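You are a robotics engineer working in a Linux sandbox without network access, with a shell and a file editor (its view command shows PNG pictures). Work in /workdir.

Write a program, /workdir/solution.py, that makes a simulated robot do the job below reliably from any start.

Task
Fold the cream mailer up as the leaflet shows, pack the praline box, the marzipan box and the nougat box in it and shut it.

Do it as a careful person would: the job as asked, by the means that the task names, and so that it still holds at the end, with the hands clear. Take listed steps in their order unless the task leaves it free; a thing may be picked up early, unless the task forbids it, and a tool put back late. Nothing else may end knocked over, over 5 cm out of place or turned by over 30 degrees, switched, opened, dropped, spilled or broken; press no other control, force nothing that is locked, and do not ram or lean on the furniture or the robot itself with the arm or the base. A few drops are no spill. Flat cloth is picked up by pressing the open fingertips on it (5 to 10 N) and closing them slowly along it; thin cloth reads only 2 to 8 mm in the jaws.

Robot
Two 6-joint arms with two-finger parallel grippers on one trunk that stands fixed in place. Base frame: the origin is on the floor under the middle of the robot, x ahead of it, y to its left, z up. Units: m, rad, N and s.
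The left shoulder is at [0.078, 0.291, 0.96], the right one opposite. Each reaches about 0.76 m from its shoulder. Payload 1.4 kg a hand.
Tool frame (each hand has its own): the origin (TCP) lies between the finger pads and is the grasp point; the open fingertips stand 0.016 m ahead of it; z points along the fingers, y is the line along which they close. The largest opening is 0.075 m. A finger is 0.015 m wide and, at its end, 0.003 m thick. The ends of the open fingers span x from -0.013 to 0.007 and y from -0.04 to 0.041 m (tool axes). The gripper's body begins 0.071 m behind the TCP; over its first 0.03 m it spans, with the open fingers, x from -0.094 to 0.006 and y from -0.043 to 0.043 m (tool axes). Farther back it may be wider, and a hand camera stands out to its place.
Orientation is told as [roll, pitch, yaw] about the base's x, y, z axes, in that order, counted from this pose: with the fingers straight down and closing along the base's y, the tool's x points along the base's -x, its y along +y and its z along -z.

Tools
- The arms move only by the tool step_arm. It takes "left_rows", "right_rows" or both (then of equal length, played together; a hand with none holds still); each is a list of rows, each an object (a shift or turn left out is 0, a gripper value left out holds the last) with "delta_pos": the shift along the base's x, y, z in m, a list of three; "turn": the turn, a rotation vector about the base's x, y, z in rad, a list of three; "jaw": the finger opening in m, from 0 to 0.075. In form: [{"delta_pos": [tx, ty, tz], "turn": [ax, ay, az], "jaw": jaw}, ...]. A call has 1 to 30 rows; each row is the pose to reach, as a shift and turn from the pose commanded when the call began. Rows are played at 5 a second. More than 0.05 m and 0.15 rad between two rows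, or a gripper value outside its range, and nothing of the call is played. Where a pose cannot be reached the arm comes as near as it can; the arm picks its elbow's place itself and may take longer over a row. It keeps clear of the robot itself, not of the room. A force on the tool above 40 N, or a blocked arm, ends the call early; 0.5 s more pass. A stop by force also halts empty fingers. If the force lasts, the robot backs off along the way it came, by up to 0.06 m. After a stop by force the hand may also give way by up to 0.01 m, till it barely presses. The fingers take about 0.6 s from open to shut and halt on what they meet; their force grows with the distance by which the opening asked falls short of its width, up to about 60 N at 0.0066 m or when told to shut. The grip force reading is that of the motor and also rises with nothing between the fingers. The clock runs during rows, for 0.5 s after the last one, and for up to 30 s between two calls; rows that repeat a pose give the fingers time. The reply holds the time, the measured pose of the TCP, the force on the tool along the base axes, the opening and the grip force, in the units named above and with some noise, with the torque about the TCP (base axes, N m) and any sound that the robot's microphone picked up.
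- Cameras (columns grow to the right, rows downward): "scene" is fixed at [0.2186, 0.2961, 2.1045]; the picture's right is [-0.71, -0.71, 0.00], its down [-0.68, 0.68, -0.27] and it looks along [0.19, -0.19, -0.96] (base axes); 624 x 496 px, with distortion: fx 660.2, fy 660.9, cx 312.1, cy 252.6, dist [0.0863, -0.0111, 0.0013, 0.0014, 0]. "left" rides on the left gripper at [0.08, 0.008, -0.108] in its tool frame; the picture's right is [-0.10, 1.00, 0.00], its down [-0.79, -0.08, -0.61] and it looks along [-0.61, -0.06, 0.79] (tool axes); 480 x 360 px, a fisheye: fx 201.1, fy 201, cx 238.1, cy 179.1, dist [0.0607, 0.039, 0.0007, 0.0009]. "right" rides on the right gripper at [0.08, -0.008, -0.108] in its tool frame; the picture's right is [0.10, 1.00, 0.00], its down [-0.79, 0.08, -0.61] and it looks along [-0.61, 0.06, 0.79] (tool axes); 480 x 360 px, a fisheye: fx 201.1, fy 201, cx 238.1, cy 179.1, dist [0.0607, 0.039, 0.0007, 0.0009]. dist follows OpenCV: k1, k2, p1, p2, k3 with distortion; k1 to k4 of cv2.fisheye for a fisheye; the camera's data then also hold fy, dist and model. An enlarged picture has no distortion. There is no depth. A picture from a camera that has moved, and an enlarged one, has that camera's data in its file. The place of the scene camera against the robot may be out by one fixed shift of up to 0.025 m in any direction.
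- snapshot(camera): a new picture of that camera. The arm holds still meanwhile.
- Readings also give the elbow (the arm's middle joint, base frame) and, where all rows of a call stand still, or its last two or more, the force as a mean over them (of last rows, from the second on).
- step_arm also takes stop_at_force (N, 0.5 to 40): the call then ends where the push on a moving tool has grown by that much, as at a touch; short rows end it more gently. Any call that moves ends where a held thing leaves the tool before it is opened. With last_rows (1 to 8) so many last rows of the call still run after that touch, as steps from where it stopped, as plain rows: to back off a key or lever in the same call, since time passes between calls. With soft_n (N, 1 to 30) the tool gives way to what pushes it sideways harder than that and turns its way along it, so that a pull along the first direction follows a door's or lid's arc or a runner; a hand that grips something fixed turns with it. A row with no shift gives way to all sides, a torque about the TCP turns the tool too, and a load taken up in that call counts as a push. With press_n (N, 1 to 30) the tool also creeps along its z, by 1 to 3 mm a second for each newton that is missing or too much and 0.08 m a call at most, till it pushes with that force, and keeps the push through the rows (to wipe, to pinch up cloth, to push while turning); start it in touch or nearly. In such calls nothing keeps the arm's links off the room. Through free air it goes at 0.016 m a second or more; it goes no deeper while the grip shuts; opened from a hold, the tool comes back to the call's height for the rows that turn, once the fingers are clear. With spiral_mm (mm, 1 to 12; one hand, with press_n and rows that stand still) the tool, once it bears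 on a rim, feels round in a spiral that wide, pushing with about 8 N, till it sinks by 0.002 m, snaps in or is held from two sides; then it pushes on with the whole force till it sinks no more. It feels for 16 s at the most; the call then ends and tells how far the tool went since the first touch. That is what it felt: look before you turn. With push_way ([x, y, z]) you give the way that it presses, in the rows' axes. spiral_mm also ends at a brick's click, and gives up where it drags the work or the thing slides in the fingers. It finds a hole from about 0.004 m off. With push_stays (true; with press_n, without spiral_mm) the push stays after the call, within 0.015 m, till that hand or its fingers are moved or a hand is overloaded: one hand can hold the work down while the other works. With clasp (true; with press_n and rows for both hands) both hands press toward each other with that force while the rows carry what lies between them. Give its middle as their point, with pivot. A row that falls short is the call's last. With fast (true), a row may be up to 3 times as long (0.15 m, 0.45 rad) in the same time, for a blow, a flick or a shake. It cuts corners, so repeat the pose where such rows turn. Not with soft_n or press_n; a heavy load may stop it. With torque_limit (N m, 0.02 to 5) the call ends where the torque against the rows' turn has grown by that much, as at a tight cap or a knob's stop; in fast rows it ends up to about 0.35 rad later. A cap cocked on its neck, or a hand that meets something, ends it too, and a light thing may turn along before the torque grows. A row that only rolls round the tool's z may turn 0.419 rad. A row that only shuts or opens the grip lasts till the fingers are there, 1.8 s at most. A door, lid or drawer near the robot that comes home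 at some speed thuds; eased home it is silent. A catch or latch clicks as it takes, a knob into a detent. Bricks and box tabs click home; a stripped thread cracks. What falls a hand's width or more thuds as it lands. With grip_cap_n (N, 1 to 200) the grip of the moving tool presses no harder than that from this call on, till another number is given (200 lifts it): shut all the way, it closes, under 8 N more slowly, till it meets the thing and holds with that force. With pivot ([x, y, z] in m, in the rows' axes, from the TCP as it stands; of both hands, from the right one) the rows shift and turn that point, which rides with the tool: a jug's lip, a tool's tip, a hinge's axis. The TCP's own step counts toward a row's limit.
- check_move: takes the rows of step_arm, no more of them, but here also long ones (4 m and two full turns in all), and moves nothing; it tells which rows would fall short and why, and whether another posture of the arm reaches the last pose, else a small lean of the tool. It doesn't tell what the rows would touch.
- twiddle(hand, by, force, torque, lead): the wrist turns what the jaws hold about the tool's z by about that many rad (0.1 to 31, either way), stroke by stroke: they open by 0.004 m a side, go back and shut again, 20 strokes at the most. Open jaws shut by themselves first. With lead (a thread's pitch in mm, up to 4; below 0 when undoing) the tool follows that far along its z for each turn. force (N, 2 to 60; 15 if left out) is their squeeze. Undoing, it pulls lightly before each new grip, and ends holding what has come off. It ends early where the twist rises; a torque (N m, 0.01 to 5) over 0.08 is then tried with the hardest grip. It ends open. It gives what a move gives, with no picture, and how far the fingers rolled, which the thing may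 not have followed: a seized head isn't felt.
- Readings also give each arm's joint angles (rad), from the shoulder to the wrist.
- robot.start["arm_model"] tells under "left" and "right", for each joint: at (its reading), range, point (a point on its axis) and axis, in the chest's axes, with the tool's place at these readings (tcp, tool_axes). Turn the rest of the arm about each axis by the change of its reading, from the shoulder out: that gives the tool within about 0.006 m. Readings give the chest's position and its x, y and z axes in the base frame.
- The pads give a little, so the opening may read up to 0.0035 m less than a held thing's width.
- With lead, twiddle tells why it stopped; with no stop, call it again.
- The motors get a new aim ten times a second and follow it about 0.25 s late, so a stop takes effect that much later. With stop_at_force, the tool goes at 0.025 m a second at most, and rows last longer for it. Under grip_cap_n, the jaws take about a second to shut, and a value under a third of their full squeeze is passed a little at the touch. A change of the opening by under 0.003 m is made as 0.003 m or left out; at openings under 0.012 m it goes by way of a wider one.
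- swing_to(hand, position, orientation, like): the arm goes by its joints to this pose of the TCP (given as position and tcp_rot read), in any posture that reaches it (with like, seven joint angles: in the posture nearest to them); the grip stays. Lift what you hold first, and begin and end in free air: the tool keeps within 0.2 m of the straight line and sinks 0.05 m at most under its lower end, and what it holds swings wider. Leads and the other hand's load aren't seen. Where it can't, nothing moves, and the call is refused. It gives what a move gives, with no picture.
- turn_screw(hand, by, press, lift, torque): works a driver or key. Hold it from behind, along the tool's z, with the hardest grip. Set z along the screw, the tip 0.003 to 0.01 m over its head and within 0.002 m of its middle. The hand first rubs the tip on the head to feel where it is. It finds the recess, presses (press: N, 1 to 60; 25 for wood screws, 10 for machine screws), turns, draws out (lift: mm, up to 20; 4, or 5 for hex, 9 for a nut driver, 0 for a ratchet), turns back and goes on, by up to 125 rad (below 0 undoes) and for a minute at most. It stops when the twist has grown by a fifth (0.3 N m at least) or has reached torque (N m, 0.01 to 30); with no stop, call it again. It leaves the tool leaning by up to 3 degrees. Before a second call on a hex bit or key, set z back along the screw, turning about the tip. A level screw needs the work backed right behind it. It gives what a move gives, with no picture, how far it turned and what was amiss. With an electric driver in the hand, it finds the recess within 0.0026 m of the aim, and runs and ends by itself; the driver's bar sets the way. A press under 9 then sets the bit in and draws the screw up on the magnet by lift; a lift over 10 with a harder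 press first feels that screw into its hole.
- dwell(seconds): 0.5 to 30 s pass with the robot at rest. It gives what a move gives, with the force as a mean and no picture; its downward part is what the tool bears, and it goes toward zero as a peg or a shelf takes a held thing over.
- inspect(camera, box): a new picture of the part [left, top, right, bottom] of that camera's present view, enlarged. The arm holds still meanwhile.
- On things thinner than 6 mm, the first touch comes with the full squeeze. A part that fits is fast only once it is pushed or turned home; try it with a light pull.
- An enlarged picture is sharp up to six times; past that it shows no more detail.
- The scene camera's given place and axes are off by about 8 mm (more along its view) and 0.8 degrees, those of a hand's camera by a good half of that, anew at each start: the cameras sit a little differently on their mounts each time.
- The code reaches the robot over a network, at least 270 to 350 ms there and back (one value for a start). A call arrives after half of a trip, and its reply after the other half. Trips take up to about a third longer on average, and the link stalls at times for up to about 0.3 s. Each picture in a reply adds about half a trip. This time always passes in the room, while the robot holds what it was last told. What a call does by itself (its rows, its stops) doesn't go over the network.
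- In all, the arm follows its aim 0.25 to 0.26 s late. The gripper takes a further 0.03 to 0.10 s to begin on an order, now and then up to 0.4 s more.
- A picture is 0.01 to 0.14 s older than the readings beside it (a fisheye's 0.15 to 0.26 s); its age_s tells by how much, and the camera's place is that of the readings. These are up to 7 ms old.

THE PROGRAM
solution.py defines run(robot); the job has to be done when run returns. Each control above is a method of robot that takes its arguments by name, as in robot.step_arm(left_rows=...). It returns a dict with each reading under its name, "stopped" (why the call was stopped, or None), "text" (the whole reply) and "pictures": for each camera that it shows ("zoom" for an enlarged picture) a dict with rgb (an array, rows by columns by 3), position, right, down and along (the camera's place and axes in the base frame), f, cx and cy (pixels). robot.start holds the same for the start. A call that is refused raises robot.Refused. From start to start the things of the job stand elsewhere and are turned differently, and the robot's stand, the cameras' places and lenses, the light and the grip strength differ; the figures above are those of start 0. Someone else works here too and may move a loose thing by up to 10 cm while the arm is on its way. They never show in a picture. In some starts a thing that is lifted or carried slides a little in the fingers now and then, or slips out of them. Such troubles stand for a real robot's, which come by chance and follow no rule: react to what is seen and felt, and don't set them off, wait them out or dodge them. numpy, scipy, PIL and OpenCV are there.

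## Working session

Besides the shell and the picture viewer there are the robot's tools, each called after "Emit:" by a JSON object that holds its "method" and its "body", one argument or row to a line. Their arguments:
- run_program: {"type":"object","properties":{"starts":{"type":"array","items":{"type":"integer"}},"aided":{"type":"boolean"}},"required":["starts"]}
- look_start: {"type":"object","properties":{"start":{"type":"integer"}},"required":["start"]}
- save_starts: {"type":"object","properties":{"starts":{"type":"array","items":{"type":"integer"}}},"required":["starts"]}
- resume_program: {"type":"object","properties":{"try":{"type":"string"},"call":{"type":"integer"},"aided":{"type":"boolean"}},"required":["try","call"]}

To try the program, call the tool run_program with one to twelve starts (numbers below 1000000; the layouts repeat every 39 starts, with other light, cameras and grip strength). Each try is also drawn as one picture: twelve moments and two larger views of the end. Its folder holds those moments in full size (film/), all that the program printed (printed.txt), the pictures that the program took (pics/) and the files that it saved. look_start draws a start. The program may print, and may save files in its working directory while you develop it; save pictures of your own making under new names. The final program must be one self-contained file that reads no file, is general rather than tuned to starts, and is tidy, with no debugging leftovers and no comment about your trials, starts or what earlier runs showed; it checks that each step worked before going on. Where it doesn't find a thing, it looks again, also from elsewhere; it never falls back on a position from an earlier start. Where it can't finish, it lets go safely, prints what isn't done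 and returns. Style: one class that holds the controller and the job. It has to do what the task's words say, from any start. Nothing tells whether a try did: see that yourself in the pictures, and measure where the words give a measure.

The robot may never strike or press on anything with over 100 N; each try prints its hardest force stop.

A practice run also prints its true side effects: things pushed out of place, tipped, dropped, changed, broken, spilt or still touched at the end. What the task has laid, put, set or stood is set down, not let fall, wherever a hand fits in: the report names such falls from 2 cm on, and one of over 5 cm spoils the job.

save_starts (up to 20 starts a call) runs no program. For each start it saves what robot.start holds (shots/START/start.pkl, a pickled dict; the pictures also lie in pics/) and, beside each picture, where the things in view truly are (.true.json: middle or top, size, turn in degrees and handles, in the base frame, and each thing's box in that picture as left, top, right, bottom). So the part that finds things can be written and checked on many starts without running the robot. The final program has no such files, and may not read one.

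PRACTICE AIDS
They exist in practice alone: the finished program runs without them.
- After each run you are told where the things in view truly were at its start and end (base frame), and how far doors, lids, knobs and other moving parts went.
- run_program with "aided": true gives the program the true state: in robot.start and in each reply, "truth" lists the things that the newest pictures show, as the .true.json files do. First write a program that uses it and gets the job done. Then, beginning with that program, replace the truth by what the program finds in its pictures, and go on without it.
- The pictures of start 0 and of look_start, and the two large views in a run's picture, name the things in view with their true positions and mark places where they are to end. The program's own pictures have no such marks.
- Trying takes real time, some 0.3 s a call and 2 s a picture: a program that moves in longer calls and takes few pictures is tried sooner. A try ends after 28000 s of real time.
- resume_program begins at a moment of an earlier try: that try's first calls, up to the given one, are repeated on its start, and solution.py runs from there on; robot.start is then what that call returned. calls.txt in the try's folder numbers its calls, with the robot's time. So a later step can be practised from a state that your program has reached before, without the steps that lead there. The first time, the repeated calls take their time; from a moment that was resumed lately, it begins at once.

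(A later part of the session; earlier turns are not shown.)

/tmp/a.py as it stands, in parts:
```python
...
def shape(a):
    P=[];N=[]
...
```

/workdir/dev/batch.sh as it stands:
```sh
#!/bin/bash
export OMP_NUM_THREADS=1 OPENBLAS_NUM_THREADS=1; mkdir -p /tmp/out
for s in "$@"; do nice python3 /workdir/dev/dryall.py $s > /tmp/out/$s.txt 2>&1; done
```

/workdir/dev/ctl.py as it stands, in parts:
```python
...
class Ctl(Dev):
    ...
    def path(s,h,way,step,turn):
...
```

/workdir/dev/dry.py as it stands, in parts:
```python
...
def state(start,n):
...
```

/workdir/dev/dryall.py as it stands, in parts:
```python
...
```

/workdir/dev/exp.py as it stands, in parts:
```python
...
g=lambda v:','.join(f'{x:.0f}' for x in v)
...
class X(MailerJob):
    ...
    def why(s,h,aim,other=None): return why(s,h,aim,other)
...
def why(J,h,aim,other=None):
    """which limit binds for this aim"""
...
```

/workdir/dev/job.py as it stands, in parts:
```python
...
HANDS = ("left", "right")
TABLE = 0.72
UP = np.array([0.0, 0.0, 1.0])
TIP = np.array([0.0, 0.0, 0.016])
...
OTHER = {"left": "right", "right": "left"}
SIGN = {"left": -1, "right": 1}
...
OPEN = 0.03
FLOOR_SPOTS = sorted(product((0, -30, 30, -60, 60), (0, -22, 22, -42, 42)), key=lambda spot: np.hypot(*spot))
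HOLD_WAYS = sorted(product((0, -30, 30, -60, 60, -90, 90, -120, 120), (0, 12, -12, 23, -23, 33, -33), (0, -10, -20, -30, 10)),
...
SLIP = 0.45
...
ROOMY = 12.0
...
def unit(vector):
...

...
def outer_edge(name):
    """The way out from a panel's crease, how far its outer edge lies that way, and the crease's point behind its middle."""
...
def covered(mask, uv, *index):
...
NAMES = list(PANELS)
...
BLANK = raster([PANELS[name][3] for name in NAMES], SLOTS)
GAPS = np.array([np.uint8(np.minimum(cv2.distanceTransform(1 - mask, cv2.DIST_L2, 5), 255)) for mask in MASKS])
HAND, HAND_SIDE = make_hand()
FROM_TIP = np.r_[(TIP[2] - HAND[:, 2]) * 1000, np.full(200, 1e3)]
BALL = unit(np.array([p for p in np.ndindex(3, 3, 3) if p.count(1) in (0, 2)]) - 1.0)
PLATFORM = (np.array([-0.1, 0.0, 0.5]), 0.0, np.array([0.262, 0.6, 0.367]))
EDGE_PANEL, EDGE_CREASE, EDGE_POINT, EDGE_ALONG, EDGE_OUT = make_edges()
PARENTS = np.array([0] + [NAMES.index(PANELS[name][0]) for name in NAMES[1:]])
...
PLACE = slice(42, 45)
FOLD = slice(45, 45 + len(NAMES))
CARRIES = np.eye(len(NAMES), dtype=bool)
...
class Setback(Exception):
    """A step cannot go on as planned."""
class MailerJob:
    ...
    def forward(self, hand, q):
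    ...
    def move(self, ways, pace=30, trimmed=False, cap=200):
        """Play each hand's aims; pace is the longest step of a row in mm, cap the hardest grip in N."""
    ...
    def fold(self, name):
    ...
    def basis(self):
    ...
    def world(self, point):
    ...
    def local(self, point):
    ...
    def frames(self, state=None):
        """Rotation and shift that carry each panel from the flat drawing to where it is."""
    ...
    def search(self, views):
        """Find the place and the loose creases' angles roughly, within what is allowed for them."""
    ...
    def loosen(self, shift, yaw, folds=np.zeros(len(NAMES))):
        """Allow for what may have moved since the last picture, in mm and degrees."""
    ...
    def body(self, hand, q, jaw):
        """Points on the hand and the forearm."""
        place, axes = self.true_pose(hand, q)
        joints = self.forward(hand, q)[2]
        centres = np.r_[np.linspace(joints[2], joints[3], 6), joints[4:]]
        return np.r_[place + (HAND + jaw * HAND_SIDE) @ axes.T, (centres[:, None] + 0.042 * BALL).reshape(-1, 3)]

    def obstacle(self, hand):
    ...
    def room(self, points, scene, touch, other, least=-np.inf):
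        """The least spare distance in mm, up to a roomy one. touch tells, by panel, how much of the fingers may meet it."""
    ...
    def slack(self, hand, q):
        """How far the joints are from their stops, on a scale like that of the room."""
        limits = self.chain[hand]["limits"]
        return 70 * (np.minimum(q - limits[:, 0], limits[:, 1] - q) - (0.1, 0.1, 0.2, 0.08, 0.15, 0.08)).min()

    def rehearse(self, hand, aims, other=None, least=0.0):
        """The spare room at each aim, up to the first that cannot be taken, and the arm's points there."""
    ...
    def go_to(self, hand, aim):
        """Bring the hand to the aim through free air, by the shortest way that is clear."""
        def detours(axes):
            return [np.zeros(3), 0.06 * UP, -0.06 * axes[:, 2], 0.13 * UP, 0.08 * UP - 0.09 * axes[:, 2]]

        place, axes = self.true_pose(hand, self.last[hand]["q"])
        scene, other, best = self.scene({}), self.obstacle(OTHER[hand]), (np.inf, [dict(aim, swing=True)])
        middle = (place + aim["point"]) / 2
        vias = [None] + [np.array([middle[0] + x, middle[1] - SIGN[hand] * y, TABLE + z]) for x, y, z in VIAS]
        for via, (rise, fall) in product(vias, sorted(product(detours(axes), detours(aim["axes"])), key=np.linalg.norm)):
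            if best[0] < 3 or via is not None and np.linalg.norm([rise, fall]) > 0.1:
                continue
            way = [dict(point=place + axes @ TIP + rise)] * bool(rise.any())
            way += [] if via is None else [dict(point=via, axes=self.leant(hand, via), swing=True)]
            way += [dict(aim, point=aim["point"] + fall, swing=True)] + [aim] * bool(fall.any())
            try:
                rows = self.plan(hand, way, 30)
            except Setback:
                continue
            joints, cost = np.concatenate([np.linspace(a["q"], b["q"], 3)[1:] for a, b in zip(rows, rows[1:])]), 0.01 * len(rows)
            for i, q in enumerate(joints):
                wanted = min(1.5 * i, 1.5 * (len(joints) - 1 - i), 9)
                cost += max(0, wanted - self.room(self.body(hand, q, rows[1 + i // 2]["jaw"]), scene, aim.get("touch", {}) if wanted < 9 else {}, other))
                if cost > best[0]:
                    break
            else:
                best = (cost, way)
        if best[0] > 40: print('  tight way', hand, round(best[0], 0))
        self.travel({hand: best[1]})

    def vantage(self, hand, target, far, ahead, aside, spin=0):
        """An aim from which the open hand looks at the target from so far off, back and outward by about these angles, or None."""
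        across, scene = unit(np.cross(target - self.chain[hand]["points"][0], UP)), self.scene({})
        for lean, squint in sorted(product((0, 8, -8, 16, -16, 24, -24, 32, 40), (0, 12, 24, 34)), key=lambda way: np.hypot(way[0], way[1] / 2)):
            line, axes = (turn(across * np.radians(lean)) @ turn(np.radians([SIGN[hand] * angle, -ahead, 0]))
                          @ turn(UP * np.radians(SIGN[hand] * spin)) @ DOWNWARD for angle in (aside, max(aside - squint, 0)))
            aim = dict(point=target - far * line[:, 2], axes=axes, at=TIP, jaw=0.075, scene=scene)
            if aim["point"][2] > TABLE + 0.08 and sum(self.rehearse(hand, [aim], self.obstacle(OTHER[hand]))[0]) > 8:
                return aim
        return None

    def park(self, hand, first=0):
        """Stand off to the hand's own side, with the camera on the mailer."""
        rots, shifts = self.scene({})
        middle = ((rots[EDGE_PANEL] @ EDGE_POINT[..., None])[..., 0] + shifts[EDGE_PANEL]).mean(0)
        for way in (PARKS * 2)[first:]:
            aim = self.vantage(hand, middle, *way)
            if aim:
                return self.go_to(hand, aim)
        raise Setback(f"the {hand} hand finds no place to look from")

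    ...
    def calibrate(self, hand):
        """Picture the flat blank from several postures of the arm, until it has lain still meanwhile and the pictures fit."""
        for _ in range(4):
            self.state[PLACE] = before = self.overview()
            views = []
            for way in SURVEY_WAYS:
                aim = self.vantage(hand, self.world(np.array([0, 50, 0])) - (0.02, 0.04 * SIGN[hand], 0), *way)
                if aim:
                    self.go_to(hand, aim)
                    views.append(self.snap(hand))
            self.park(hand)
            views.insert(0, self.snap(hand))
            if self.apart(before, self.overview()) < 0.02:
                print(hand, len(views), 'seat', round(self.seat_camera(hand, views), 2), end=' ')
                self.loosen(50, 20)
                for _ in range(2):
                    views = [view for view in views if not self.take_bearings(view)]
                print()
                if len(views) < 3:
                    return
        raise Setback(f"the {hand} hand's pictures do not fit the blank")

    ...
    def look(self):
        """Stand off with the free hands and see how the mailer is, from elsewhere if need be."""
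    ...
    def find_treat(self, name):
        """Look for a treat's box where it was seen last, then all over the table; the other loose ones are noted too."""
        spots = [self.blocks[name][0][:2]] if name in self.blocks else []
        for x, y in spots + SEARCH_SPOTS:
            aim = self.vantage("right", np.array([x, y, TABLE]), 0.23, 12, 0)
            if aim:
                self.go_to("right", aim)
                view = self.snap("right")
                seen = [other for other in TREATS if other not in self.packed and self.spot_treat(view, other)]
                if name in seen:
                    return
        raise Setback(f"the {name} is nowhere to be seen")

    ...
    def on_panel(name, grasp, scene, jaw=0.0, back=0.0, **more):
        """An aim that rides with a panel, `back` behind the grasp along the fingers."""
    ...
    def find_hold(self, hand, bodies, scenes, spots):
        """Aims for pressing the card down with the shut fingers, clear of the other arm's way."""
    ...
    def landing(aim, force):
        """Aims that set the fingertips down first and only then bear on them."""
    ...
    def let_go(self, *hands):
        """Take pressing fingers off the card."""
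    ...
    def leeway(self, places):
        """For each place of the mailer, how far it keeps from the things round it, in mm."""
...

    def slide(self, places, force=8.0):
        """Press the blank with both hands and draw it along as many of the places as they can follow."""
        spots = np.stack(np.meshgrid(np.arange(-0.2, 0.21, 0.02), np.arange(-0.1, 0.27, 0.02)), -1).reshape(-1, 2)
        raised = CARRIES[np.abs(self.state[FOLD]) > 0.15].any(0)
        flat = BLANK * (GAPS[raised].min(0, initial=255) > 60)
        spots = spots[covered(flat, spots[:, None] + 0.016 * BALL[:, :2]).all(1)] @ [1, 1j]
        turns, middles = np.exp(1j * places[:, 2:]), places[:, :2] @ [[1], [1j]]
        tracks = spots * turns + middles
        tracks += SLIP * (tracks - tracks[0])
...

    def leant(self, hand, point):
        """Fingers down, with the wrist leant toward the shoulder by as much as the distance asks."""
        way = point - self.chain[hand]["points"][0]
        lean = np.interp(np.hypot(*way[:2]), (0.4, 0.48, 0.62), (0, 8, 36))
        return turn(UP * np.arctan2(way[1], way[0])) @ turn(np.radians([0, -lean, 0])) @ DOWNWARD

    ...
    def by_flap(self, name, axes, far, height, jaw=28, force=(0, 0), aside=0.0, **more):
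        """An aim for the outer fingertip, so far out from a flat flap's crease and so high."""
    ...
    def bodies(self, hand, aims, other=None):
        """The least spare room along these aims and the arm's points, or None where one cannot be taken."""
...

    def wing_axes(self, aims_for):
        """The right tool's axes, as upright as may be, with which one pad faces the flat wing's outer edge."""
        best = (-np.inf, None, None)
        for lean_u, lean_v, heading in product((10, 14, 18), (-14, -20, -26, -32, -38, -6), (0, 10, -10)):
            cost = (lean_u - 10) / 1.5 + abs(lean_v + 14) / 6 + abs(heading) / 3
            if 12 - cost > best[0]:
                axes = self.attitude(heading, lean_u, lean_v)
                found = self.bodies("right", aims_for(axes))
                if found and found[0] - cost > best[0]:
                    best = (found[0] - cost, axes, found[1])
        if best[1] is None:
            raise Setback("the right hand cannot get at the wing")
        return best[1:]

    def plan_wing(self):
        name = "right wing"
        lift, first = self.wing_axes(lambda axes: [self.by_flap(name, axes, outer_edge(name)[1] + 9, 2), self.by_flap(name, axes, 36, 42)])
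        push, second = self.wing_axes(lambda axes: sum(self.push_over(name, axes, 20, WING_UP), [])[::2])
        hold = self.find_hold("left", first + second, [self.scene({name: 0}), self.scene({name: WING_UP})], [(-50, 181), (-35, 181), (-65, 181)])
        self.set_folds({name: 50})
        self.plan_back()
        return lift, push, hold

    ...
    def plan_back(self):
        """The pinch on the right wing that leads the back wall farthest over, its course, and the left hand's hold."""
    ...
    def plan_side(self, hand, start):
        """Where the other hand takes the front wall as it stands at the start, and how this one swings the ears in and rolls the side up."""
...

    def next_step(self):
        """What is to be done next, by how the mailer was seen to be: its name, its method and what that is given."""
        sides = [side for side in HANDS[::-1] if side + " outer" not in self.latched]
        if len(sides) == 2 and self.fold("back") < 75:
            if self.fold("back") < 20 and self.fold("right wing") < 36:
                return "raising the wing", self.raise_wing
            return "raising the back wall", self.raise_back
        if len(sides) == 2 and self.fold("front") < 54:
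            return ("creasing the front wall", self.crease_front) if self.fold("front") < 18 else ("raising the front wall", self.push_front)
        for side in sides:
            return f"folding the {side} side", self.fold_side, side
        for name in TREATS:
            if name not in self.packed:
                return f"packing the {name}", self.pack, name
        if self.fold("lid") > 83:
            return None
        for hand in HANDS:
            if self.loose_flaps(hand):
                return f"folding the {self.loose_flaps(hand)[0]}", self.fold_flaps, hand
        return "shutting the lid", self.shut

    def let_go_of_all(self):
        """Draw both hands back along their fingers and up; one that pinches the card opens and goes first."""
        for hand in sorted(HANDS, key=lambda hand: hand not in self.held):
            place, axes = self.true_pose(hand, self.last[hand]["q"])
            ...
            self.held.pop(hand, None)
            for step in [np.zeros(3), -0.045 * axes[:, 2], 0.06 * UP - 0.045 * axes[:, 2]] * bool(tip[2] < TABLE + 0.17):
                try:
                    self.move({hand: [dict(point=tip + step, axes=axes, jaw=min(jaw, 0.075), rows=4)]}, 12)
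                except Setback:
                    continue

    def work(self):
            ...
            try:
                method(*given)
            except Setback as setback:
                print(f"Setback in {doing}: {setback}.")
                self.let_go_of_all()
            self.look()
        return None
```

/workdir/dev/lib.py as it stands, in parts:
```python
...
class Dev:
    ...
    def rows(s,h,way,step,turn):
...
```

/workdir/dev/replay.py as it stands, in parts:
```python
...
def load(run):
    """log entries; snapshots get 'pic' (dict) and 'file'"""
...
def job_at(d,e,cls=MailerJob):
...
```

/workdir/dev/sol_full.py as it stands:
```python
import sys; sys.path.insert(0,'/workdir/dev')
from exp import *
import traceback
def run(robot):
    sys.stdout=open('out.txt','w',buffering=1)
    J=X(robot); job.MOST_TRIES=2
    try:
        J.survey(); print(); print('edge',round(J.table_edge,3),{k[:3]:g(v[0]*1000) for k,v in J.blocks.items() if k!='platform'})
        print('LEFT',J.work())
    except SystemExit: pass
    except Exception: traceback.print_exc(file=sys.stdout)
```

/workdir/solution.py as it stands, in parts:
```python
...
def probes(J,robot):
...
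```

Emit:
{"method": "resume_program", "body": {
  "try": "056_start12",
  "call": 87,
  "aided": true
}}

```text
start 12: the program ran to its end; ended at 539 s after 587 calls; force stops 0; side effects: none; picture: runs/057_start12/film.png
truly, at the start (base frame, m): cream mailer middle [0.421, 0.167, 0.721], turned -84.0 degrees; praline box middle [0.623, -0.085, 0.739], turned -102.0 degrees; cream mailer inside top [0.425, 0.168, 0.723], turned -84.0 degrees; marzipan box middle [0.607, -0.161, 0.738], turned -102.0 degrees; nougat box middle [0.59, -0.237, 0.738], turned -102.0 degrees; cream mailer front wall middle [0.336, 0.158, 0.721], turned to 0.0 degrees (shut 90.0, open 0.0); cream mailer right front ear middle [0.348, 0.05, 0.721], turned to -0.0 degrees (shut 90.0, open 0.0); cream mailer right outer wall middle [0.433, 0.048, 0.721], turned to -0.0 degrees (shut 90.0, open 0.0); cream mailer left front ear middle [0.326, 0.267, 0.721], turned to -0.0 degrees (shut 90.0, open 0.0); cream mailer right wall top middle [0.437, 0.013, 0.721], turned to 0.0 degrees (shut 90.0, open 0.0); cream mailer right inner wall middle [0.441, -0.021, 0.721], turned to 0.0 degrees (shut 90.0, open 0.0); cream mailer left outer wall middle [0.408, 0.287, 0.721], turned to -0.0 degrees (shut 90.0, open 0.0); cream mailer back wall middle [0.506, 0.176, 0.721], turned to -0.0 degrees (shut 90.0, open 0.0); cream mailer right back ear middle [0.516, 0.068, 0.721], turned to 0.0 degrees (shut 90.0, open 0.0); cream mailer left wall top middle [0.405, 0.321, 0.721], turned to 0.0 degrees (shut 90.0, open 0.0); cream mailer left back ear middle [0.493, 0.284, 0.721], turned to 0.0 degrees (shut 90.0, open 0.0)
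truly, at the end (base frame, m): cream mailer middle [0.364, 0.2, 0.721], turned -111.0 degrees; praline box middle [0.623, -0.085, 0.739], turned -102.0 degrees; cream mailer inside top [0.368, 0.199, 0.723], turned -111.0 degrees; marzipan box middle [0.607, -0.161, 0.738], turned -102.0 degrees; nougat box middle [0.59, -0.237, 0.738], turned -102.0 degrees; cream mailer left front ear middle [0.325, 0.332, 0.722], turned to 0.1 degrees (shut 90.0, open 0.0); cream mailer left inner wall middle [0.433, 0.376, 0.722], turned to 0.1 degrees (shut 90.0, open 0.0); cream mailer left wall top middle [0.42, 0.344, 0.722], turned to 0.1 degrees (shut 90.0, open 0.0); cream mailer left lid wing middle [0.481, 0.262, 0.83], turned to 0.0 degrees (shut 90.0, open 0.0); cream mailer left outer wall middle [0.408, 0.312, 0.722], turned to 0.0 degrees (shut 90.0, open 0.0); cream mailer left back ear middle [0.462, 0.278, 0.751], turned to -11.8 degrees (shut 90.0, open 0.0); cream mailer front wall middle [0.285, 0.231, 0.722], turned to 1.3 degrees (shut 90.0, open 0.0); cream mailer lid middle [0.445, 0.169, 0.83], turned to -21.5 degrees (shut 90.0, open 0.0); cream mailer tuck flap middle [0.481, 0.155, 0.901], turned to 0.0 degrees (shut 90.0, open 0.0); cream mailer back wall middle [0.418, 0.179, 0.753], turned to 83.0 degrees (shut 90.0, open 0.0)
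truly, parts that move: cream mailer front wall turns from 90 (shut) to 0 (open) degrees: 0 at the start, 0 to 6.3 on the way, 1.3 at the end; cream mailer right front ear turns from 90 (shut) to 0 (open) degrees: -0 at the start, -0 to -0 on the way, 0 at the end; cream mailer right outer wall turns from 90 (shut) to 0 (open) degrees: -0 at the start, -0 to 0.1 on the way, 0 at the end; cream mailer left front ear turns from 90 (shut) to 0 (open) degrees: -0 at the start, -0 to 0.1 on the way, 0.1 at the end; cream mailer right wall top turns from 90 (shut) to 0 (open) degrees: 0 at the start, 0 to 0.2 on the way, 0.2 at the end; cream mailer right inner wall turns from 90 (shut) to 0 (open) degrees: 0 at the start, 0 to 0 on the way, 0 at the end; cream mailer left outer wall turns from 90 (shut) to 0 (open) degrees: -0 at the start, -0 to 1.4 on the way, 0 at the end; cream mailer back wall turns from 90 (shut) to 0 (open) degrees: -0 at the start, -0 to 147.5 on the way, 83 at the end
```

```bash
cd /workdir; d=$(ls -d runs/* | tail -1); echo $d; cut -c1-260 $d/out.txt | head -40
```

```text
runs/057_start12
#88 6,-0,44,-0,-0 ff-0,-0,1 ftl1,-1,-8 252s l=-63,-46,-0 e=-2,-5,-4 r=2 F=0.4,-0.8,-9.5 w=0 r=103,168,36 e=-1,0,-3 r=0 F=1.0,-0.9,1.0 w=2   | 367,199,-110 BW=3 L=2 RLW=45
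#89 17,-0,36,-0,-0 ff-0,-2,1 ftl2,0,-9 254s l=-64,-46,0 e=-2,-5,-4 r=2 F=0.5,-0.7,-9.4 w=0 r=106,160,59 e=-0,0,2 r=1 F=-0.3,-2.5,0.4 w=2   | 367,199,-110 tilt4 FW=4 BW=8 L=4 RLW=36
#90 29,-0,29,-0,-0 ff-1,-3,1 ftl1,0,-10 256s l=-64,-46,0 e=-2,-5,-4 r=2 F=0.4,-0.8,-9.3 w=0 r=109,149,77 e=-1,1,3 r=1 F=-0.2,-3.9,0.7 w=2   | 366,199,-110 tilt6 FW=6 BW=13 L=9 RLW=29
#91 41,0,22,0,0 ff-1,-4,-0 ftl1,1,-10 258s l=-63,-46,0 e=-2,-6,-4 r=2 F=0.5,-0.6,-9.7 w=0 r=112,136,90 e=1,2,2 r=1 F=-0.6,-4.9,-0.6 w=2   | 366,199,-111 tilt6 FW=6 BW=21 L=12 RLW=22
#92 52,0,15,0,0 ff-1,-4,-2 ftl0,0,-8 260s l=-64,-47,0 e=-2,-6,-4 r=2 F=0.6,-0.4,-10.0 w=0 r=114,121,99 e=1,3,-1 r=2 F=-0.9,-5.2,-2.0 w=2   | 365,199,-111 tilt4 FW=4 BW=35 L=12 RLW=16
#93 64,0,8,0,0 ff-1,-3,-3 ftl1,-0,-8 262s l=-63,-48,-0 e=-2,-7,-4 r=2 F=0.6,-0.3,-9.8 w=0 r=115,100,107 e=2,-0,-3 r=1 F=-1.2,-4.5,-3.0 w=2   | 364,199,-112 BW=54 L=10 RLW=8
#94 76,0,4,0,0 ff-1,-3,-4 ftl1,0,-8 264s l=-64,-48,-0 e=-2,-7,-4 r=2 F=0.7,-0.1,-10.1 w=0 r=116,80,115 e=2,-0,-1 r=1 F=-2.5,-3.6,-4.5 w=2   | 364,199,-112 BW=66 L=10 RLW=3
#95 88,0,2,0,0 ff-1,-2,-4 ftl0,-0,-8 266s l=-64,-48,-0 e=-2,-7,-4 r=2 F=0.6,-0.4,-9.6 w=0 r=115,58,120 e=1,1,1 r=1 F=-3.7,-2.4,-6.1 w=2   | 364,199,-112 BW=77 L=11
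#96 100,0,0,0,0 ff-1,-1,-4 ftl-0,0,-9 268s l=-64,-48,-0 e=-2,-7,-4 r=2 F=0.6,-0.4,-9.7 w=0 r=115,32,120 e=1,-1,3 r=1 F=-1.9,-1.5,-5.9 w=2   | 364,199,-112 BW=90 L=10
#97 114,-14,-3,0,0 ff-1,-1,-5 ftl0,-1,-8 269s l=-64,-48,-0 e=-2,-7,-4 r=2 F=0.7,-0.3,-9.9 w=0 r=114,24,119 e=0,3,6 r=1 F=-2.9,-2.2,-7.2 w=2   | 364,199,-112 BW=97 L=3 RLW=-3
#98 127,-27,-6,0,0 ff-1,-1,-7 ftl1,1,-8 270s l=-64,-48,-0 e=-3,-7,-4 r=2 F=0.8,-0.0,-10.1 w=0 r=113,14,116 e=-0,4,11 r=2 F=-6.4,-1.4,-11.4 w=2   | 364,200,-111 BW=107 L=-6 RLW=-6
#99 137,-37,-9,-7,-7 ff-0,-1,-17 ftl1,-0,-10 272s l=-64,-48,-0 e=-3,-7,-4 r=2 F=0.7,-0.3,-9.7 w=0 r=113,7,112 e=-1,3,13 r=3 F=-8.5,-0.1,-14.0 w=2   | 364,200,-111 BW=117 L=-6? RLW=-9
#100 142,-42,-10,-20,-20 ff-0,-0,-17 ftl0,0,-10 274s l=-64,-48,-0 e=-3,-7,-4 r=2 F=0.7,-0.3,-9.7 w=0 r=112,-2,106 e=-1,-3,11 r=3 F=-7.1,0.4,-14.1 w=2   | 364,200,-111 BW=128 L=-6? RLW=-12
#101 147,-47,-11,-34,-34 ff-0,-0,-17 ftl0,0,-9 275s l=-64,-48,-0 e=-3,-7,-4 r=2 F=0.7,-0.3,-9.7 w=0 r=112,-7,100 e=-1,-5,9 r=3 F=-6.7,0.6,-13.9 w=2   | 364,200,-111 BW=136 RBE=-3 LBE=-3 L=-6? RLW=-14
#102 152,-52,-12,-48,-48 ff-0,-0,-16 ftl0,-0,-8 277s l=-64,-48,-0 e=-3,-7,-4 r=2 F=0.7,-0.3,-9.7 w=0 r=112,-8,97 e=-1,-5,11 r=3 F=-6.3,0.5,-13.7 w=2   | 364,200,-111 BW=140 RBE=-10 LBE=-10 L=-38 RLW=-15
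#103 157,-57,-14,-61,-61 ff-0,-0,-16 ftl0,0,-9 278s l=-64,-48,-0 e=-3,-7,-4 r=2 F=0.8,-0.3,-9.7 w=0 r=112,-10,93 e=-1,-4,13 r=3 F=-7.9,0.5,-14.6 w=2   | 364,200,-111 BW=143 RBE=-18 LBE=-18 L=-42 RLW=-16
#104 162,-62,-15,-75,-75 ff-0,-0,-16 ftl-1,1,-9 280s l=-64,-48,-0 e=-3,-7,-4 r=2 F=0.8,-0.2,-9.9 w=0 r=112,-11,90 e=-1,-5,15 r=3 F=-8.4,0.5,-15.3 w=2   | 364,200,-111 BW=147 RBE=-28 LBE=-28 L=-46 RLW=-18
#105  285s l=-64,-48,-0 e=-3,-7,-4 r=2 F=0.8,-0.2,-10.0 w=0 r=112,-11,90 e=-1,-5,14 r=3 F=-8.3,0.5,-15.2 w=2   | 364,200,-111 BW=148 RBE=-30 LBE=-30 L=-46 RLW=-18
```

```bash
cd /workdir
python3 dev/log.py 056_start12 87 92 l 2>&1 | cut -c1-150; cat > /tmp/pr.py <<'E'
import sys,re; sys.path.insert(0,'/workdir/dev')
from replay import *
out,chain=pickle.load(open('/workdir/runs/057_start12/probes.pkl','rb'))
d,L=load('056_start12'); J=job_at(d,L[50],X); J.state[:]=0
from collections import Counter
C=Counter(); D={'arm':[],'body':[]}
for kind,a,qa,b,Q,text in out:
    m=re.search(r'row (\d+): ([^;]*);',text); why=m.group(2) if m else 'none'; row=int(m.group(1)) if m else None
    C[kind,why,row==1 if row else None]+=1
    if row and row>2 and 'meet' in why and text.count('would fall short')==1: D['arm' if 'other arm' in why else 'body'].append((a,qa,b,Q[row-2],Q[row-1]))
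    elif not row: D.setdefault('free'+kind,[]).append((a,qa,b,Q[-1],Q[-1]))
if __name__=='__main__':
    print(C, {k:len(v) for k,v in D.items()})
    x=[]
    for a,qa,b,q0,q1 in D['arm']:
        if a is None: continue
        A,B=J.body(a,qa,.03),J.body(b,(q0+q1)/2,.03); dist,i=cKDTree(A).query(B); x.append(dist.min()*1000)
    print(np.percentile(x,[0,10,25,50,75,90,100]))
    x=[]
    for a,qa,b,q0,q1 in D['body']:
        B=J.body(b,(q0+q1)/2,.03); c,_,half=PLATFORM; x.append((np.abs(B-c)-half).max(1).min()*1000)
    print(np.percentile(x,[0,10,25,50,75,90,100]))
E
python3 /tmp/pr.py
```

```text
87  l=-64,-46,-0 e=-3,-5,-4 F=-0,-2,-7 ft=0,-3,-5 w=0  368,199,-110 RLW=48
88  l=-64,-40,5 e=-3,1,1 F=-0,-1,-11 ft=-1,-1,-1 w=0 STOP 362,201,-111 tilt3 BW=53 L=12 RLW=7
89  l=-64,-41,5 e=-0,-1,-0 F=0,1,-1 ft=1,0,-1 w=0  354,201,-115 tilt4 FW=3 LFE=3 LOW=3 BW=36 L=3 RLW=38
90  l=-65,-42,4 e=-1,-2,-1 F=0,1,-0 ft=1,-0,-0 w=0  348,202,-118 BW=19 RLW=33
91  l=-64,-42,4 e=-1,-3,-1 F=0,1,-0 ft=-0,0,-1 w=0  348,202,-118 BW=19 RLW=33
92  l=-64,-42,4 e=-1,-3,-1 F=0,1,-0 ft=-0,0,-2 w=0  348,202,-118 BW=19 RLW=33
Counter({('body', 'none', None): 154, ('body', "the arm would meet the robot's body", False): 142, ('arm', 'none', None): 132, ('arm', 'the arm would meet the other arm', False): 121, ('arm', "the arm would meet the robot's body", True): 6, ('body', 'joint 4 at its end (1 is at the shoulder)', True): 4, ('arm', "the arm would meet the robot's body", False): 1}) {'arm': 120, 'body': 143, 'freearm': 132, 'freebody': 154}
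[ 0.9  2.3  4.7  9.5 21.1 27.2 43.4]
[-109.7  -20.8  -12.    -4.7    4.6   36.8   90.4]
```

```bash
cd /workdir; cat > /tmp/pr2.py <<'E'
import sys; sys.path.insert(0,'/tmp')
from pr import *
def part(k): return 'H'+g(HAND[k]*1000) if k<len(HAND) else f'arm{(k-len(HAND))//len(BALL)}'
for a,qa,b,q0,q1 in D['arm']:
    if a is None: continue
    A,B=J.body(a,qa,.03),J.body(b,(q0+q1)/2,.03); dist,i=cKDTree(A).query(B); k=dist.argmin()
    if dist.min()>.021: print(f'{dist.min()*1000:.0f}',part(k),part(i[k]),end=' | ')
print()
for a,qa,b,q0,q1 in D['body']:
    q=(q0+q1)/2; B=J.body(b,q,.03); c,_,half=PLATFORM; x=(np.abs(B-c)-half).max(1)*1000
    if x.min()>6:
        j=J.forward(b,q)[2]; up=np.linspace(j[1],j[2],12); base=np.linspace(j[0]-(0,0,.05),j[1],6); H=B[:len(HAND)]
        du=cKDTree(up).query(H)[0]; db=cKDTree(base).query(B)[0]; df=cKDTree(np.linspace(j[2],j[3],12)).query(H)[0]
        print(f'{x.min():.0f}',part(x.argmin()),g(B[x.argmin()]*1000),'q',g(q*100),f'upper {du.min()*1000:.0f} {part(du.argmin())} base {db.min()*1000:.0f} {part(db.argmin())} fore {df.min()*1000:.0f} {part(df.argmin())}')
E
python3 /tmp/pr2.py
```

```text
36 arm5 arm6 | 26 arm6 arm6 | 27 arm5 arm6 | 28 H-96,-15,-85 arm6 | 43 arm5 arm6 | 37 arm6 H-52,-46,-85 | 22 arm6 H-96,-46,-72 | 24 arm6 arm6 | 33 arm6 arm5 | 34 arm5 arm6 | 33 arm6 arm6 | 22 H103,-22,-97 arm6 | 35 arm6 H-9,46,-85 | 21 arm5 H-96,-31,-85 | 26 arm6 arm5 | 22 arm6 arm4 | 24 arm6 H-96,0,-72 | 24 H6,46,-85 H-96,46,-60 | 36 H-96,-46,-60 H-96,0,-85 | 22 arm7 H-96,-46,-60 | 25 arm6 arm6 | 29 arm6 arm6 | 27 H103,22,-115 arm6 | 26 arm6 arm5 | 27 arm6 arm6 | 24 arm6 arm6 | 28 arm6 arm5 | 29 H-67,46,-60 H-96,46,-85 | 21 arm6 arm6 | 23 H-96,46,-85 H-23,46,-72 | 22 arm6 H6,46,-60 | 
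79 H-7,2,16 163,187,946 q -8,-103,260,121,105,146 upper 45 H-81,46,-72 base 45 H-81,46,-72 fore 67 H-15,0,-164
28 H6,2,16 190,-228,824 q 31,-1,246,79,151,4 upper 42 H103,0,-115 base 42 H103,0,-115 fore 80 H-44,29,-164
12 H6,2,16 154,-344,879 q -22,-75,261,107,154,-87 upper 41 H6,46,-85 base 41 H6,46,-85 fore 81 H-65,21,-164
34 H-7,-2,16 136,-237,901 q 34,-65,251,121,146,78 upper 43 H6,-46,-60 base 43 H6,-46,-60 fore 79 H-23,21,-164
55 H-7,-2,16 123,-398,922 q -88,-42,233,128,156,1 upper 25 H103,0,-97 base 80 H85,0,-97 fore 78 H-15,0,-164
10 H-0,2,16 172,-364,877 q -60,-26,241,109,168,33 upper 30 H103,-22,-97 base 45 H103,-22,-97 fore 79 H-44,-29,-164
37 H6,19,-42 198,-258,904 q 20,-20,248,84,167,-15 upper 29 H103,22,-97 base 29 H103,22,-97 fore 79 H-44,-29,-164
16 H6,2,16 178,377,860 q -39,-17,243,96,158,-17 upper 29 H103,-22,-97 base 32 H103,-22,-97 fore 81 H-44,29,-164
75 H6,-2,16 105,-235,942 q 70,-80,237,138,157,71 upper 49 H6,-15,-32 base 49 H6,-15,-32 fore 76 H-23,-21,-164
43 H6,-2,16 204,-295,910 q -88,-29,250,111,83,12 upper 25 H103,-22,-133 base 64 H67,-22,-97 fore 61 H-44,29,-164
36 H6,2,16 163,312,903 q -27,-83,253,124,173,139 upper 45 H-9,46,-60 base 45 H-9,46,-60 fore 77 H-73,0,-164
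10 H6,-19,-42 172,-353,870 q -13,-22,267,62,185,51 upper 49 H85,-22,-133 base 43 H103,-22,-97 fore 74 H-65,-21,-164
32 H-92,-22,-53 45,91,899 q 170,19,218,134,205,-25 upper 67 H103,-22,-115 base 117 H6,-46,-60 fore 69 H-44,29,-164
60 H6,-46,-60 222,-336,918 q -5,-25,250,68,150,20 upper 42 H103,-22,-133 base 42 H103,-22,-133 fore 80 H-44,29,-164
90 H6,2,16 231,166,957 q -13,-37,246,89,40,-26 upper 39 H103,22,-133 base 39 H103,22,-133 fore 52 H-44,-29,-164
73 H6,-46,-60 188,182,940 q 122,7,233,124,283,59 upper 41 H103,22,-133 base 50 H103,-22,-115 fore 49 H-65,21,-164
65 H103,22,-97 93,366,932 q -88,-34,241,138,55,-117 upper 19 H103,-22,-97 base 19 H103,-22,-97 fore 55 H-65,-21,-164
34 H-7,-2,16 169,-323,901 q -94,-73,259,117,118,59 upper 40 H6,-46,-72 base 40 H6,-46,-72 fore 71 H-23,21,-164
17 H6,0,16 153,-303,884 q -40,-58,255,118,159,107 upper 44 H6,-46,-60 base 44 H6,-46,-60 fore 81 H-23,-21,-164
10 H6,2,16 172,315,805 q 8,20,245,81,167,19 upper 40 H103,22,-97 base 39 H103,22,-97 fore 79 H-44,29,-164
48 H6,2,16 166,-257,915 q 78,-68,246,141,209,142 upper 42 H6,-46,-60 base 42 H6,-46,-60 fore 67 H-65,-21,-164
19 H6,3,11 181,-304,882 q -1,-42,249,100,161,-26 upper 21 H103,22,-97 base 31 H103,22,-97 fore 81 H-44,-29,-164
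32 H103,22,-97 114,-275,899 q 30,38,238,115,258,84 upper 39 H103,-22,-97 base 37 H103,-22,-97 fore 54 H-65,-21,-164
17 H6,8,-15 179,351,884 q -11,-23,251,89,184,48 upper 35 H103,22,-97 base 35 H103,22,-97 fore 75 H-65,21,-164
49 H-7,-2,16 108,-1,916 q 169,7,201,85,204,-46 upper 146 H103,-22,-133 base 173 H103,-22,-115 fore 69 H-23,21,-164
57 H6,-2,16 159,-372,924 q -6,-98,255,116,210,94 upper 38 H67,-22,-97 base 38 H67,-22,-97 fore 67 H-65,-21,-164
33 H6,-19,-42 195,-310,897 q 7,-21,253,79,163,38 upper 40 H103,-22,-115 base 40 H103,-22,-115 fore 80 H-44,-29,-164
54 H6,-19,-42 216,249,921 q -11,-18,247,81,119,-19 upper 39 H103,-22,-133 base 39 H103,-22,-115 fore 71 H-44,-29,-164
18 H6,-12,-23 180,-332,884 q -31,-54,267,76,154,51 upper 49 H67,-22,-115 base 49 H67,-22,-115 fore 81 H-23,21,-164
37 H-7,2,16 126,-21,904 q 174,2,219,72,219,-63 upper 142 H103,22,-133 base 163 H103,22,-133 fore 65 H-23,-21,-164
78 H103,22,-97 143,-329,945 q -32,-78,256,58,204,8 upper 41 H103,0,-133 base 41 H103,0,-133 fore 69 H-44,-29,-164
22 H6,2,16 149,-228,889 q 82,-59,251,127,194,131 upper 39 H6,-46,-60 base 39 H6,-46,-60 fore 72 H-73,0,-164
28 H-11,-3,11 190,256,895 q 120,-33,258,108,228,-13 upper 20 H103,-22,-133 base 53 H67,-22,-97 fore 62 H-44,29,-164
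8 H6,2,16 170,-329,805 q 50,41,245,91,222,52 upper 38 H103,-22,-97 base 31 H103,-22,-97 fore 64 H-65,-21,-164
```

```bash
cd /workdir; python3 - <<'E'
p='dev/job.py'; s=open(p).read()
def rep(a,b):
    global s
    assert s.count(a)==1,(s.count(a),a); s=s.replace(a,b)
rep('''FROM_TIP = np.r_[(TIP[2] - HAND[:, 2]) * 1000, np.full(200, 1e3)]
BALL = unit(np.array([p for p in np.ndindex(3, 3, 3) if p.count(1) in (0, 2)]) - 1.0)
''','''BALL = unit(np.array([p for p in np.ndindex(3, 3, 3) if p.count(1) in (0, 2)]) - 1.0)
FROM_TIP = np.r_[(TIP[2] - HAND[:, 2]) * 1000, np.full(8 * len(BALL), 1e3), np.full(2 * len(BALL), -1)]
''')
rep('''        """Points on the hand and the forearm."""''','''        """Points on the hand and the forearm, and round the wrist those that only the other arm has to keep off."""''')
rep('''(centres[:, None] + 0.042 * BALL).reshape(-1, 3)]
''','''(centres[:, None] + 0.042 * BALL).reshape(-1, 3),
                     joints[4] + 0.058 * BALL.repeat(2, 0)]
''')
rep('''        return 70 * (np.minimum(q - limits[:, 0], limits[:, 1] - q) - (0.1, 0.1, 0.2, 0.08, 0.15, 0.08)).min()
''','''        stops = np.minimum(q - limits[:, 0], limits[:, 1] - q) - (0.1, 0.1, 0.2, 0.08, 0.15, 0.08)
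        return min(70 * stops.min(), self.own_room(hand, q))

    def own_room(self, hand, q):
        """The spare distance in mm between the hand and its own upper arm."""
        if q[2] < 2.1:
            return ROOMY
        place, axes, joints, _ = self.forward(hand, q)
        upper = np.r_[np.linspace(joints[0] - 0.05 * UP, joints[1], 5), np.linspace(joints[1], joints[2], 10)]
        return cKDTree(upper).query(place + HAND[::3] @ axes.T)[0].min() * 1000 - 54
''')
rep('''                cost += max(0, wanted - self.room(self.body(hand, q, rows[1 + i // 2]["jaw"]), scene, aim.get("touch", {}) if wanted < 9 else {}, other))
''','''                room = self.room(self.body(hand, q, rows[1 + i // 2]["jaw"]), scene, aim.get("touch", {}) if wanted < 9 else {}, other)
                cost += max(0, wanted - min(room, self.own_room(hand, q)))
''')
rep('''    def vantage(self, hand''','''    def get_to(self, hand, aim):
        """Go to the aim if there is one; gives whether the hand has come there."""
        try:
            if aim:
                self.go_to(hand, aim)
        except Setback:
            return False
        return bool(aim)

    def vantage(self, hand''')
rep('''            aim = self.vantage(hand, middle, *way)
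            if aim:
                return self.go_to(hand, aim)
''','''            if self.get_to(hand, self.vantage(hand, middle, *way)):
                return
''')
rep('''                aim = self.vantage(hand, self.world(np.array([0, 50, 0])) - (0.02, 0.04 * SIGN[hand], 0), *way)
                if aim:
                    self.go_to(hand, aim)
''','''                if self.get_to(hand, self.vantage(hand, self.world(np.array([0, 50, 0])) - (0.02, 0.04 * SIGN[hand], 0), *way)):
''')
rep('''            aim = self.vantage("right", np.array([x, y, TABLE]), 0.23, 12, 0)
            if aim:
                self.go_to("right", aim)
''','''            if self.get_to("right", self.vantage("right", np.array([x, y, TABLE]), 0.23, 12, 0)):
''')
a=s.index('    def slide(self, places, force=8.0):'); b=s.index('    def leant(self')
s=s[:a]+'''    def plan_slide(self, places):
        """Tracks for both hands' fingertips on the flat card, along as many of the places as they can follow."""
        spots = np.stack(np.meshgrid(np.arange(-0.2, 0.21, 0.02), np.arange(-0.1, 0.27, 0.02)), -1).reshape(-1, 2)
        raised = CARRIES[np.abs(self.state[FOLD]) > 0.15].any(0)
        flat = BLANK * (GAPS[raised].min(0, initial=255) > 60)
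        spots = spots[covered(flat, spots[:, None] + 0.016 * BALL[:, :2]).all(1)] @ [1, 1j]
        turns, middles = np.exp(1j * places[:, 2:]), places[:, :2] @ [[1], [1j]]
        tracks = spots * turns + middles
        travel = np.abs(tracks - tracks[0])
        tracks += (SLIP + 0.01 / (travel + 0.015)) * (tracks - tracks[0])
        under = (tracks - middles) / turns
        doubt = 0.01 + 0.15 * travel[..., None, None]
        astray = ~covered(flat, np.stack([under.real, under.imag], -1)[:, :, None] + doubt * BALL[:, :2]).all(-1)
        strain = {}
        for hand in HANDS:
            far = np.abs(tracks - self.chain[hand]["points"][0][:2] @ [1, 1j])
            strain[hand] = np.max([(far - 0.44) / 0.16, (0.32 - far) / 0.08, astray * 2.0,
                                   (max(0.28, self.table_edge + 0.02) + 0.03 - tracks.real) / 0.03], 0)
        apart = tracks[:, :, None] - tracks[:, None]
        worst = np.maximum(np.maximum(strain["left"][:, :, None], strain["right"][:, None]),
                           np.maximum((0.27 - np.abs(apart)) / 0.08, (0.22 - apart.imag) / 0.1))
        worst, scene = np.maximum.accumulate(worst), self.scene({})
        for count in range(np.sum(worst.min((1, 2)) < 1), 1, -1):
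            for pair in np.argsort(worst[count - 1], axis=None)[:min(8, np.sum(worst[count - 1] < 1))]:
                ways = {hand: [dict(point=point, axes=self.leant(hand, point), at=TIP, jaw=0.0, scene=scene, touch=dict.fromkeys(NAMES + ["table"], 30))
                               for track in tracks[:count, pick] for point in [np.array([track.real, track.imag, TABLE + 0.004])]]
                        for hand, pick in zip(HANDS, np.unravel_index(pair, worst.shape[1:]))}
                arms = [[self.bodies(hand, [ways[hand][k]]) for hand in HANDS] for k in (0, count // 2, -1)]
                if all(left and right and cKDTree(left[1][0]).query(right[1][0])[0].min() > 0.045 for left, right in arms):
                    return ways
        raise Setback("the hands cannot both reach the blank")

    def slide(self, places, force=8.0):
        """Press the blank with both hands and draw it along."""
        ways = self.plan_slide(places)
        for hand in sorted(HANDS, key=lambda hand: -self.obstacle(OTHER[hand]).query(ways[hand][0]["point"] + 0.1 * UP)[0]):
            self.go_to(hand, dict(ways[hand][0], point=ways[hand][0]["point"] + 0.04 * UP))
        self.move({hand: self.landing(way[0], force) for hand, way in ways.items()}, 15)
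        for way in ways.values():
            for aim, step in zip(way, np.gradient([aim["point"] for aim in way], axis=0)):
                aim["load"] = np.r_[force * (0.4 * unit(step + 1e-9) - UP), 0, 0, 0]
        self.move({hand: way + [dict(way[-1], rows=2), dict(way[-1], load=np.r_[-force * UP, 0, 0, 0], rows=2)]
                   for hand, way in ways.items()})
        self.let_go(*HANDS)
        goal = places[len(ways["left"]) - 1]
        self.loosen(500 * self.apart(places[0], goal) ** 0.5 / 12, 5)
        self.state[PLACE] = goal

'''+s[b:]
rep('''    def wing_axes(self, aims_for):''','''    def wing_axes(self, aims_for, leans):''')
rep('''product((10, 14, 18), (-14, -20, -26, -32, -38, -6), (0, 10, -10))''','''product((10, 14, 18), leans, (0, 10, -10))''')
rep('''self.by_flap(name, axes, 36, 42)])''','''self.by_flap(name, axes, 36, 42)], (-14, -19, -6))''')
rep('''WING_UP), [])[::2])''','''WING_UP), [])[::2], (-14, -20, -26, -32, -38, -6))''')
rep('''            if self.fold("back") < 20 and self.fold("right wing") < 36:
''','''            if self.height_of("right wing") < 34:
''')
rep('''    def next_step(self):''','''    def height_of(self, name):
        """How high a flap's outer edge is above the table, in mm."""
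        (rots, shifts), k, (out, reach, middle) = self.frames(), NAMES.index(name), outer_edge(name)
        return self.local(rots[k] @ (middle + reach * out) / 1000 + shifts[k])[2]

    def next_step(self):''')
rep('''            for step in [np.zeros(3), -0.045 * axes[:, 2], 0.06 * UP - 0.045 * axes[:, 2]] * bool(tip[2] < TABLE + 0.17):
''','''            back, aside = -0.045 * axes[:, 2], np.array([0, -0.05 * SIGN[hand], 0])
            for step in [0 * back, back, back + 0.06 * UP, back + 0.09 * UP + aside] * bool(tip[2] < TABLE + 0.17):
''')
rep('''                method(*given)
            except Setback as setback:
                print(f"Setback in {doing}: {setback}.")
                self.let_go_of_all()
            self.look()
        return None
''','''                method(*given)
                self.look()
            except Setback as setback:
                print(f"Setback in {doing}: {setback}.")
                self.let_go_of_all()
                self.look()
        return None
''')
open(p,'w').write(s)
E
grep -n "^NAMES" dev/job.py; sed -n '/^def outer_edge/,/^def raster/p' dev/job.py; (nohup dev/batch.sh 12 19 5 28 2 22 >/dev/null 2>&1 &); dev/batch.sh 0 24 6 33 34 7; sleep 20; for s in 12 19 5 28 2 22 0 24 6 33 34 7; do echo "$s: $(grep -h 'Setb\|Error\|LEFT\|tight' /tmp/out/$s.txt | tr '\n' ' ' | cut -c1-200) $(grep -h '^back' /tmp/out/$s.txt | sed 's/.*\] //')"; done
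```

```text
185:NAMES = list(PANELS)
def outer_edge(name):
    """The way out from a panel's crease, how far its outer edge lies that way, and the crease's point behind its middle."""
    _, hinge, axis, outline = PANELS[name]
    out = np.array([-axis[1], axis[0], 0.0])
    far = (np.array(outline) - hinge) @ out[:2]
    return out, far.max(), np.r_[np.array(outline)[far == far.max()].mean(0), 0] - far.max() * out


def raster(outlines, holes=()):
12: LEFT: None sim 945 cpu 50  [-60. -42.   4.]
19: LEFT: None sim 985 cpu 51  [-60. -42.   4.]
5: LEFT: None sim 989 cpu 53  [-30. -42.   4.]
28: LEFT: None sim 947 cpu 47  [ -0. -42.   4.]
2: Setback in folding the right side: the hands find no place where they can work on the mailer. LEFT: folding the right side sim 342 cpu 78  [-30. -42.   4.]
22:   tight way left 128.0 LEFT: None sim 990 cpu 55  [-30. -42.   4.]
0: LEFT: None sim 940 cpu 48  [  0. -42.   4.]
24: LEFT: None sim 1137 cpu 80  [-30. -42.   4.]
6: LEFT: None sim 948 cpu 49  [-60. -42.   4.]
33: LEFT: None sim 996 cpu 59  [ -0. -42.   4.]
34: LEFT: None sim 945 cpu 48  [-30. -42.   4.]
7: LEFT: None sim 1006 cpu 57  [-30. -42.   4.]
```

```bash
cd /workdir; sed -n '/^def state/,$p' dev/dry.py; cat > /tmp/t.py <<'E'
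import sys; sys.path.insert(0,'/workdir/dev')
from dry import *
J=state(12,2); print(g(J.state[PLACE]*[1000,1000,57.3]))
grasp,path,hold=J.plan_back(); scenes=[J.scene(f) for f in path]
bodies=J.rehearse('right',[J.on_panel('right wing',grasp,s,0.003) for s in scenes])[1]
sc=scenes[::3]+scenes[-1:]
for spot in [(0,-22),(-30,-22),(-60,-22),(0,-42),(-30,-42),(-60,-42),(-60,-34),(-30,-34)]:
    try:
        h=J.find_hold('left',bodies,sc,[spot]); z=-h['axes'][:,2]@J.basis(); 
        print(spot,g(z*100),g(h['axes'][:,0]@J.basis()*100),J.why('left',dict(h,scene=sc[-1]),cKDTree(np.concatenate(bodies))))
    except Setback: print(spot,'no')
E
OMP_NUM_THREADS=1 python3 /tmp/t.py
```

```text
def state(start,n):
    F=install(start,False); J=X(F); J.__dict__.update(pickle.load(open(f'/tmp/dry/s{start}_{n}.pkl','rb'))); print(g(J.state[PLACE]*[1000,1000,57.3]),{n:round(J.fold(n)) for n in NAMES if abs(J.fold(n))>1}); return J
if __name__=='__main__':
    F=install(int(sys.argv[1]) if len(sys.argv)>1 else 4); os.makedirs('/tmp/dry',exist_ok=True); os.chdir('/tmp/dry')
    runpy.run_path('/workdir/solution.py')['run'](F); print('dry time',round(F.clock))
355,200,-113 {'right wing': 49}
355,200,-113
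(0, -22) no
(-30, -22) no
(-60, -22) no
(0, -42) -20,-50,85 98,-5,20 floor@-22,5,-1=5 front@-22,5,-1=5 table@-22,5,-1=8
(-30, -42) 0,-34,94 100,-0,-0 tuck@arm=-2 left wing@-96,-46,-60=1 lid@-38,-46,-60=1
(-60, -42) 0,-50,87 100,-0,-0 joint2=9 left front ear@-17,4,5=10 front@-22,5,-1=10
(-60, -34) 0,-50,87 100,-0,-0 lid@6,-46,-60=8 left wing@-23,-46,-60=8 floor@-22,5,-1=10
(-30, -34) 0,-50,87 100,-0,-0 joint2=6 left wing@-96,-46,-60=8 lid@-38,-46,-60=8
```

```bash
cd /workdir; sed -i 's/(0, -22, 22, -42, 42))/(0, -22, 22, -34, -42))/' dev/job.py; cat > /tmp/t.py <<'E'
import sys; sys.path.insert(0,'/workdir/dev')
from dry import *
J=state(2,4); print({k:(g(v[0]*1000),round(np.degrees(v[1]))) for k,v in J.blocks.items()},J.table_edge)
P=np.array([(x,y,np.radians(a)) for x in (.34,.37,.40,.43,.46) for y in (.18,.2,.22,.24,.26,.28) for a in (-120,-105,-90,-75,-60)])
lee=J.leeway(P); start=J.scene({})
for p,l in zip(P,lee):
    if l<12 : continue
    if any((np.abs(P[:,0]-p[0])<1e-6)&(np.abs(P[:,2]-p[2])<1e-6)&(P[:,1]<p[1]-1e-6)&(lee>=12)): continue
    st=J.state.copy(); last=dict(J.last); J.state[PLACE]=p
    try: J.plan_side('right',J.scene({})); r='OK'
    except Setback as e: r=str(e)
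    J.state=st; J.last=last; print(g(p*[1000,1000,57.3]),round(l),r,flush=True)
E
OMP_NUM_THREADS=1 python3 /tmp/t.py
```

```text
420,280,-92 {'front': 61, 'back': 91, 'lid': -31, 'right back ear': -38, 'right wing': -2, 'left back ear': -38}
{'platform': ('-100,0,500', 0), 'praline box': ('364,-43,739', -41), 'marzipan box': ('422,-95,738', -41), 'nougat box': ('481,-146,738', -41), 'board': ('422,-95,725', -41), 'leaflet': ('806,218,720', 0)} 0.256
340,180,-120 13 the right hand cannot roll its side up
340,240,-105 23 the right hand cannot roll its side up
340,240,-60 13 the left hand cannot take the front
340,280,-90 18 the right hand cannot roll its side up
340,280,-75 21 the left hand cannot take the front
370,200,-120 13 the right hand cannot roll its side up
370,220,-60 18 the left hand cannot take the front
370,260,-105 13 the right hand cannot roll its side up
370,280,-90 20 the right hand cannot roll its side up
370,280,-75 19 the right hand cannot roll its side up
400,200,-60 23 the left hand cannot take the front
400,220,-120 14 the right hand cannot roll its side up
400,260,-75 24 the left hand cannot take the front
400,280,-105 17 the right hand cannot roll its side up
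400,280,-90 19 the right hand cannot roll its side up
430,180,-60 27 the right hand finds no way through 1
430,220,-75 13 the left hand cannot take the front
430,260,-120 18 the right hand cannot roll its side up
430,280,-105 24 the right hand cannot roll its side up
430,280,-90 22 the right hand cannot roll its side up
460,180,-60 47 the right hand finds no way through 8
460,200,-75 18 the right hand finds no way through 1
460,260,-120 13 the right hand cannot roll its side up
460,260,-105 14 the right hand cannot roll its side up
460,260,-90 27 the right hand cannot roll its side up
```

```bash
cd /workdir; sed -i 's/job.MOST_TRIES=2/job.MOST_TRIES=3/' dev/sol_full.py; cp dev/sol_full.py solution.py; cat > dev/o.sh <<'E'
#!/bin/bash
# o.sh RUN [from-pattern]: condensed out.txt
for d in /workdir/runs/$1*; do echo "--- $(basename $d)"; sed -n "/${2:-^==}/,\$p" $d/out.txt | sed "s/\['stops so far[^]]*\]//; s/(the readings are from after the stop)//; s/; the commanded pose is now the measured one//; s/  */ /g" | grep -v "peak [0-9]* [0-9]*s r=1[0-9][0-9],1[78]" | cut -c1-${3:-200}; done
E
chmod +x dev/o.sh
```

```text
(no output)
```

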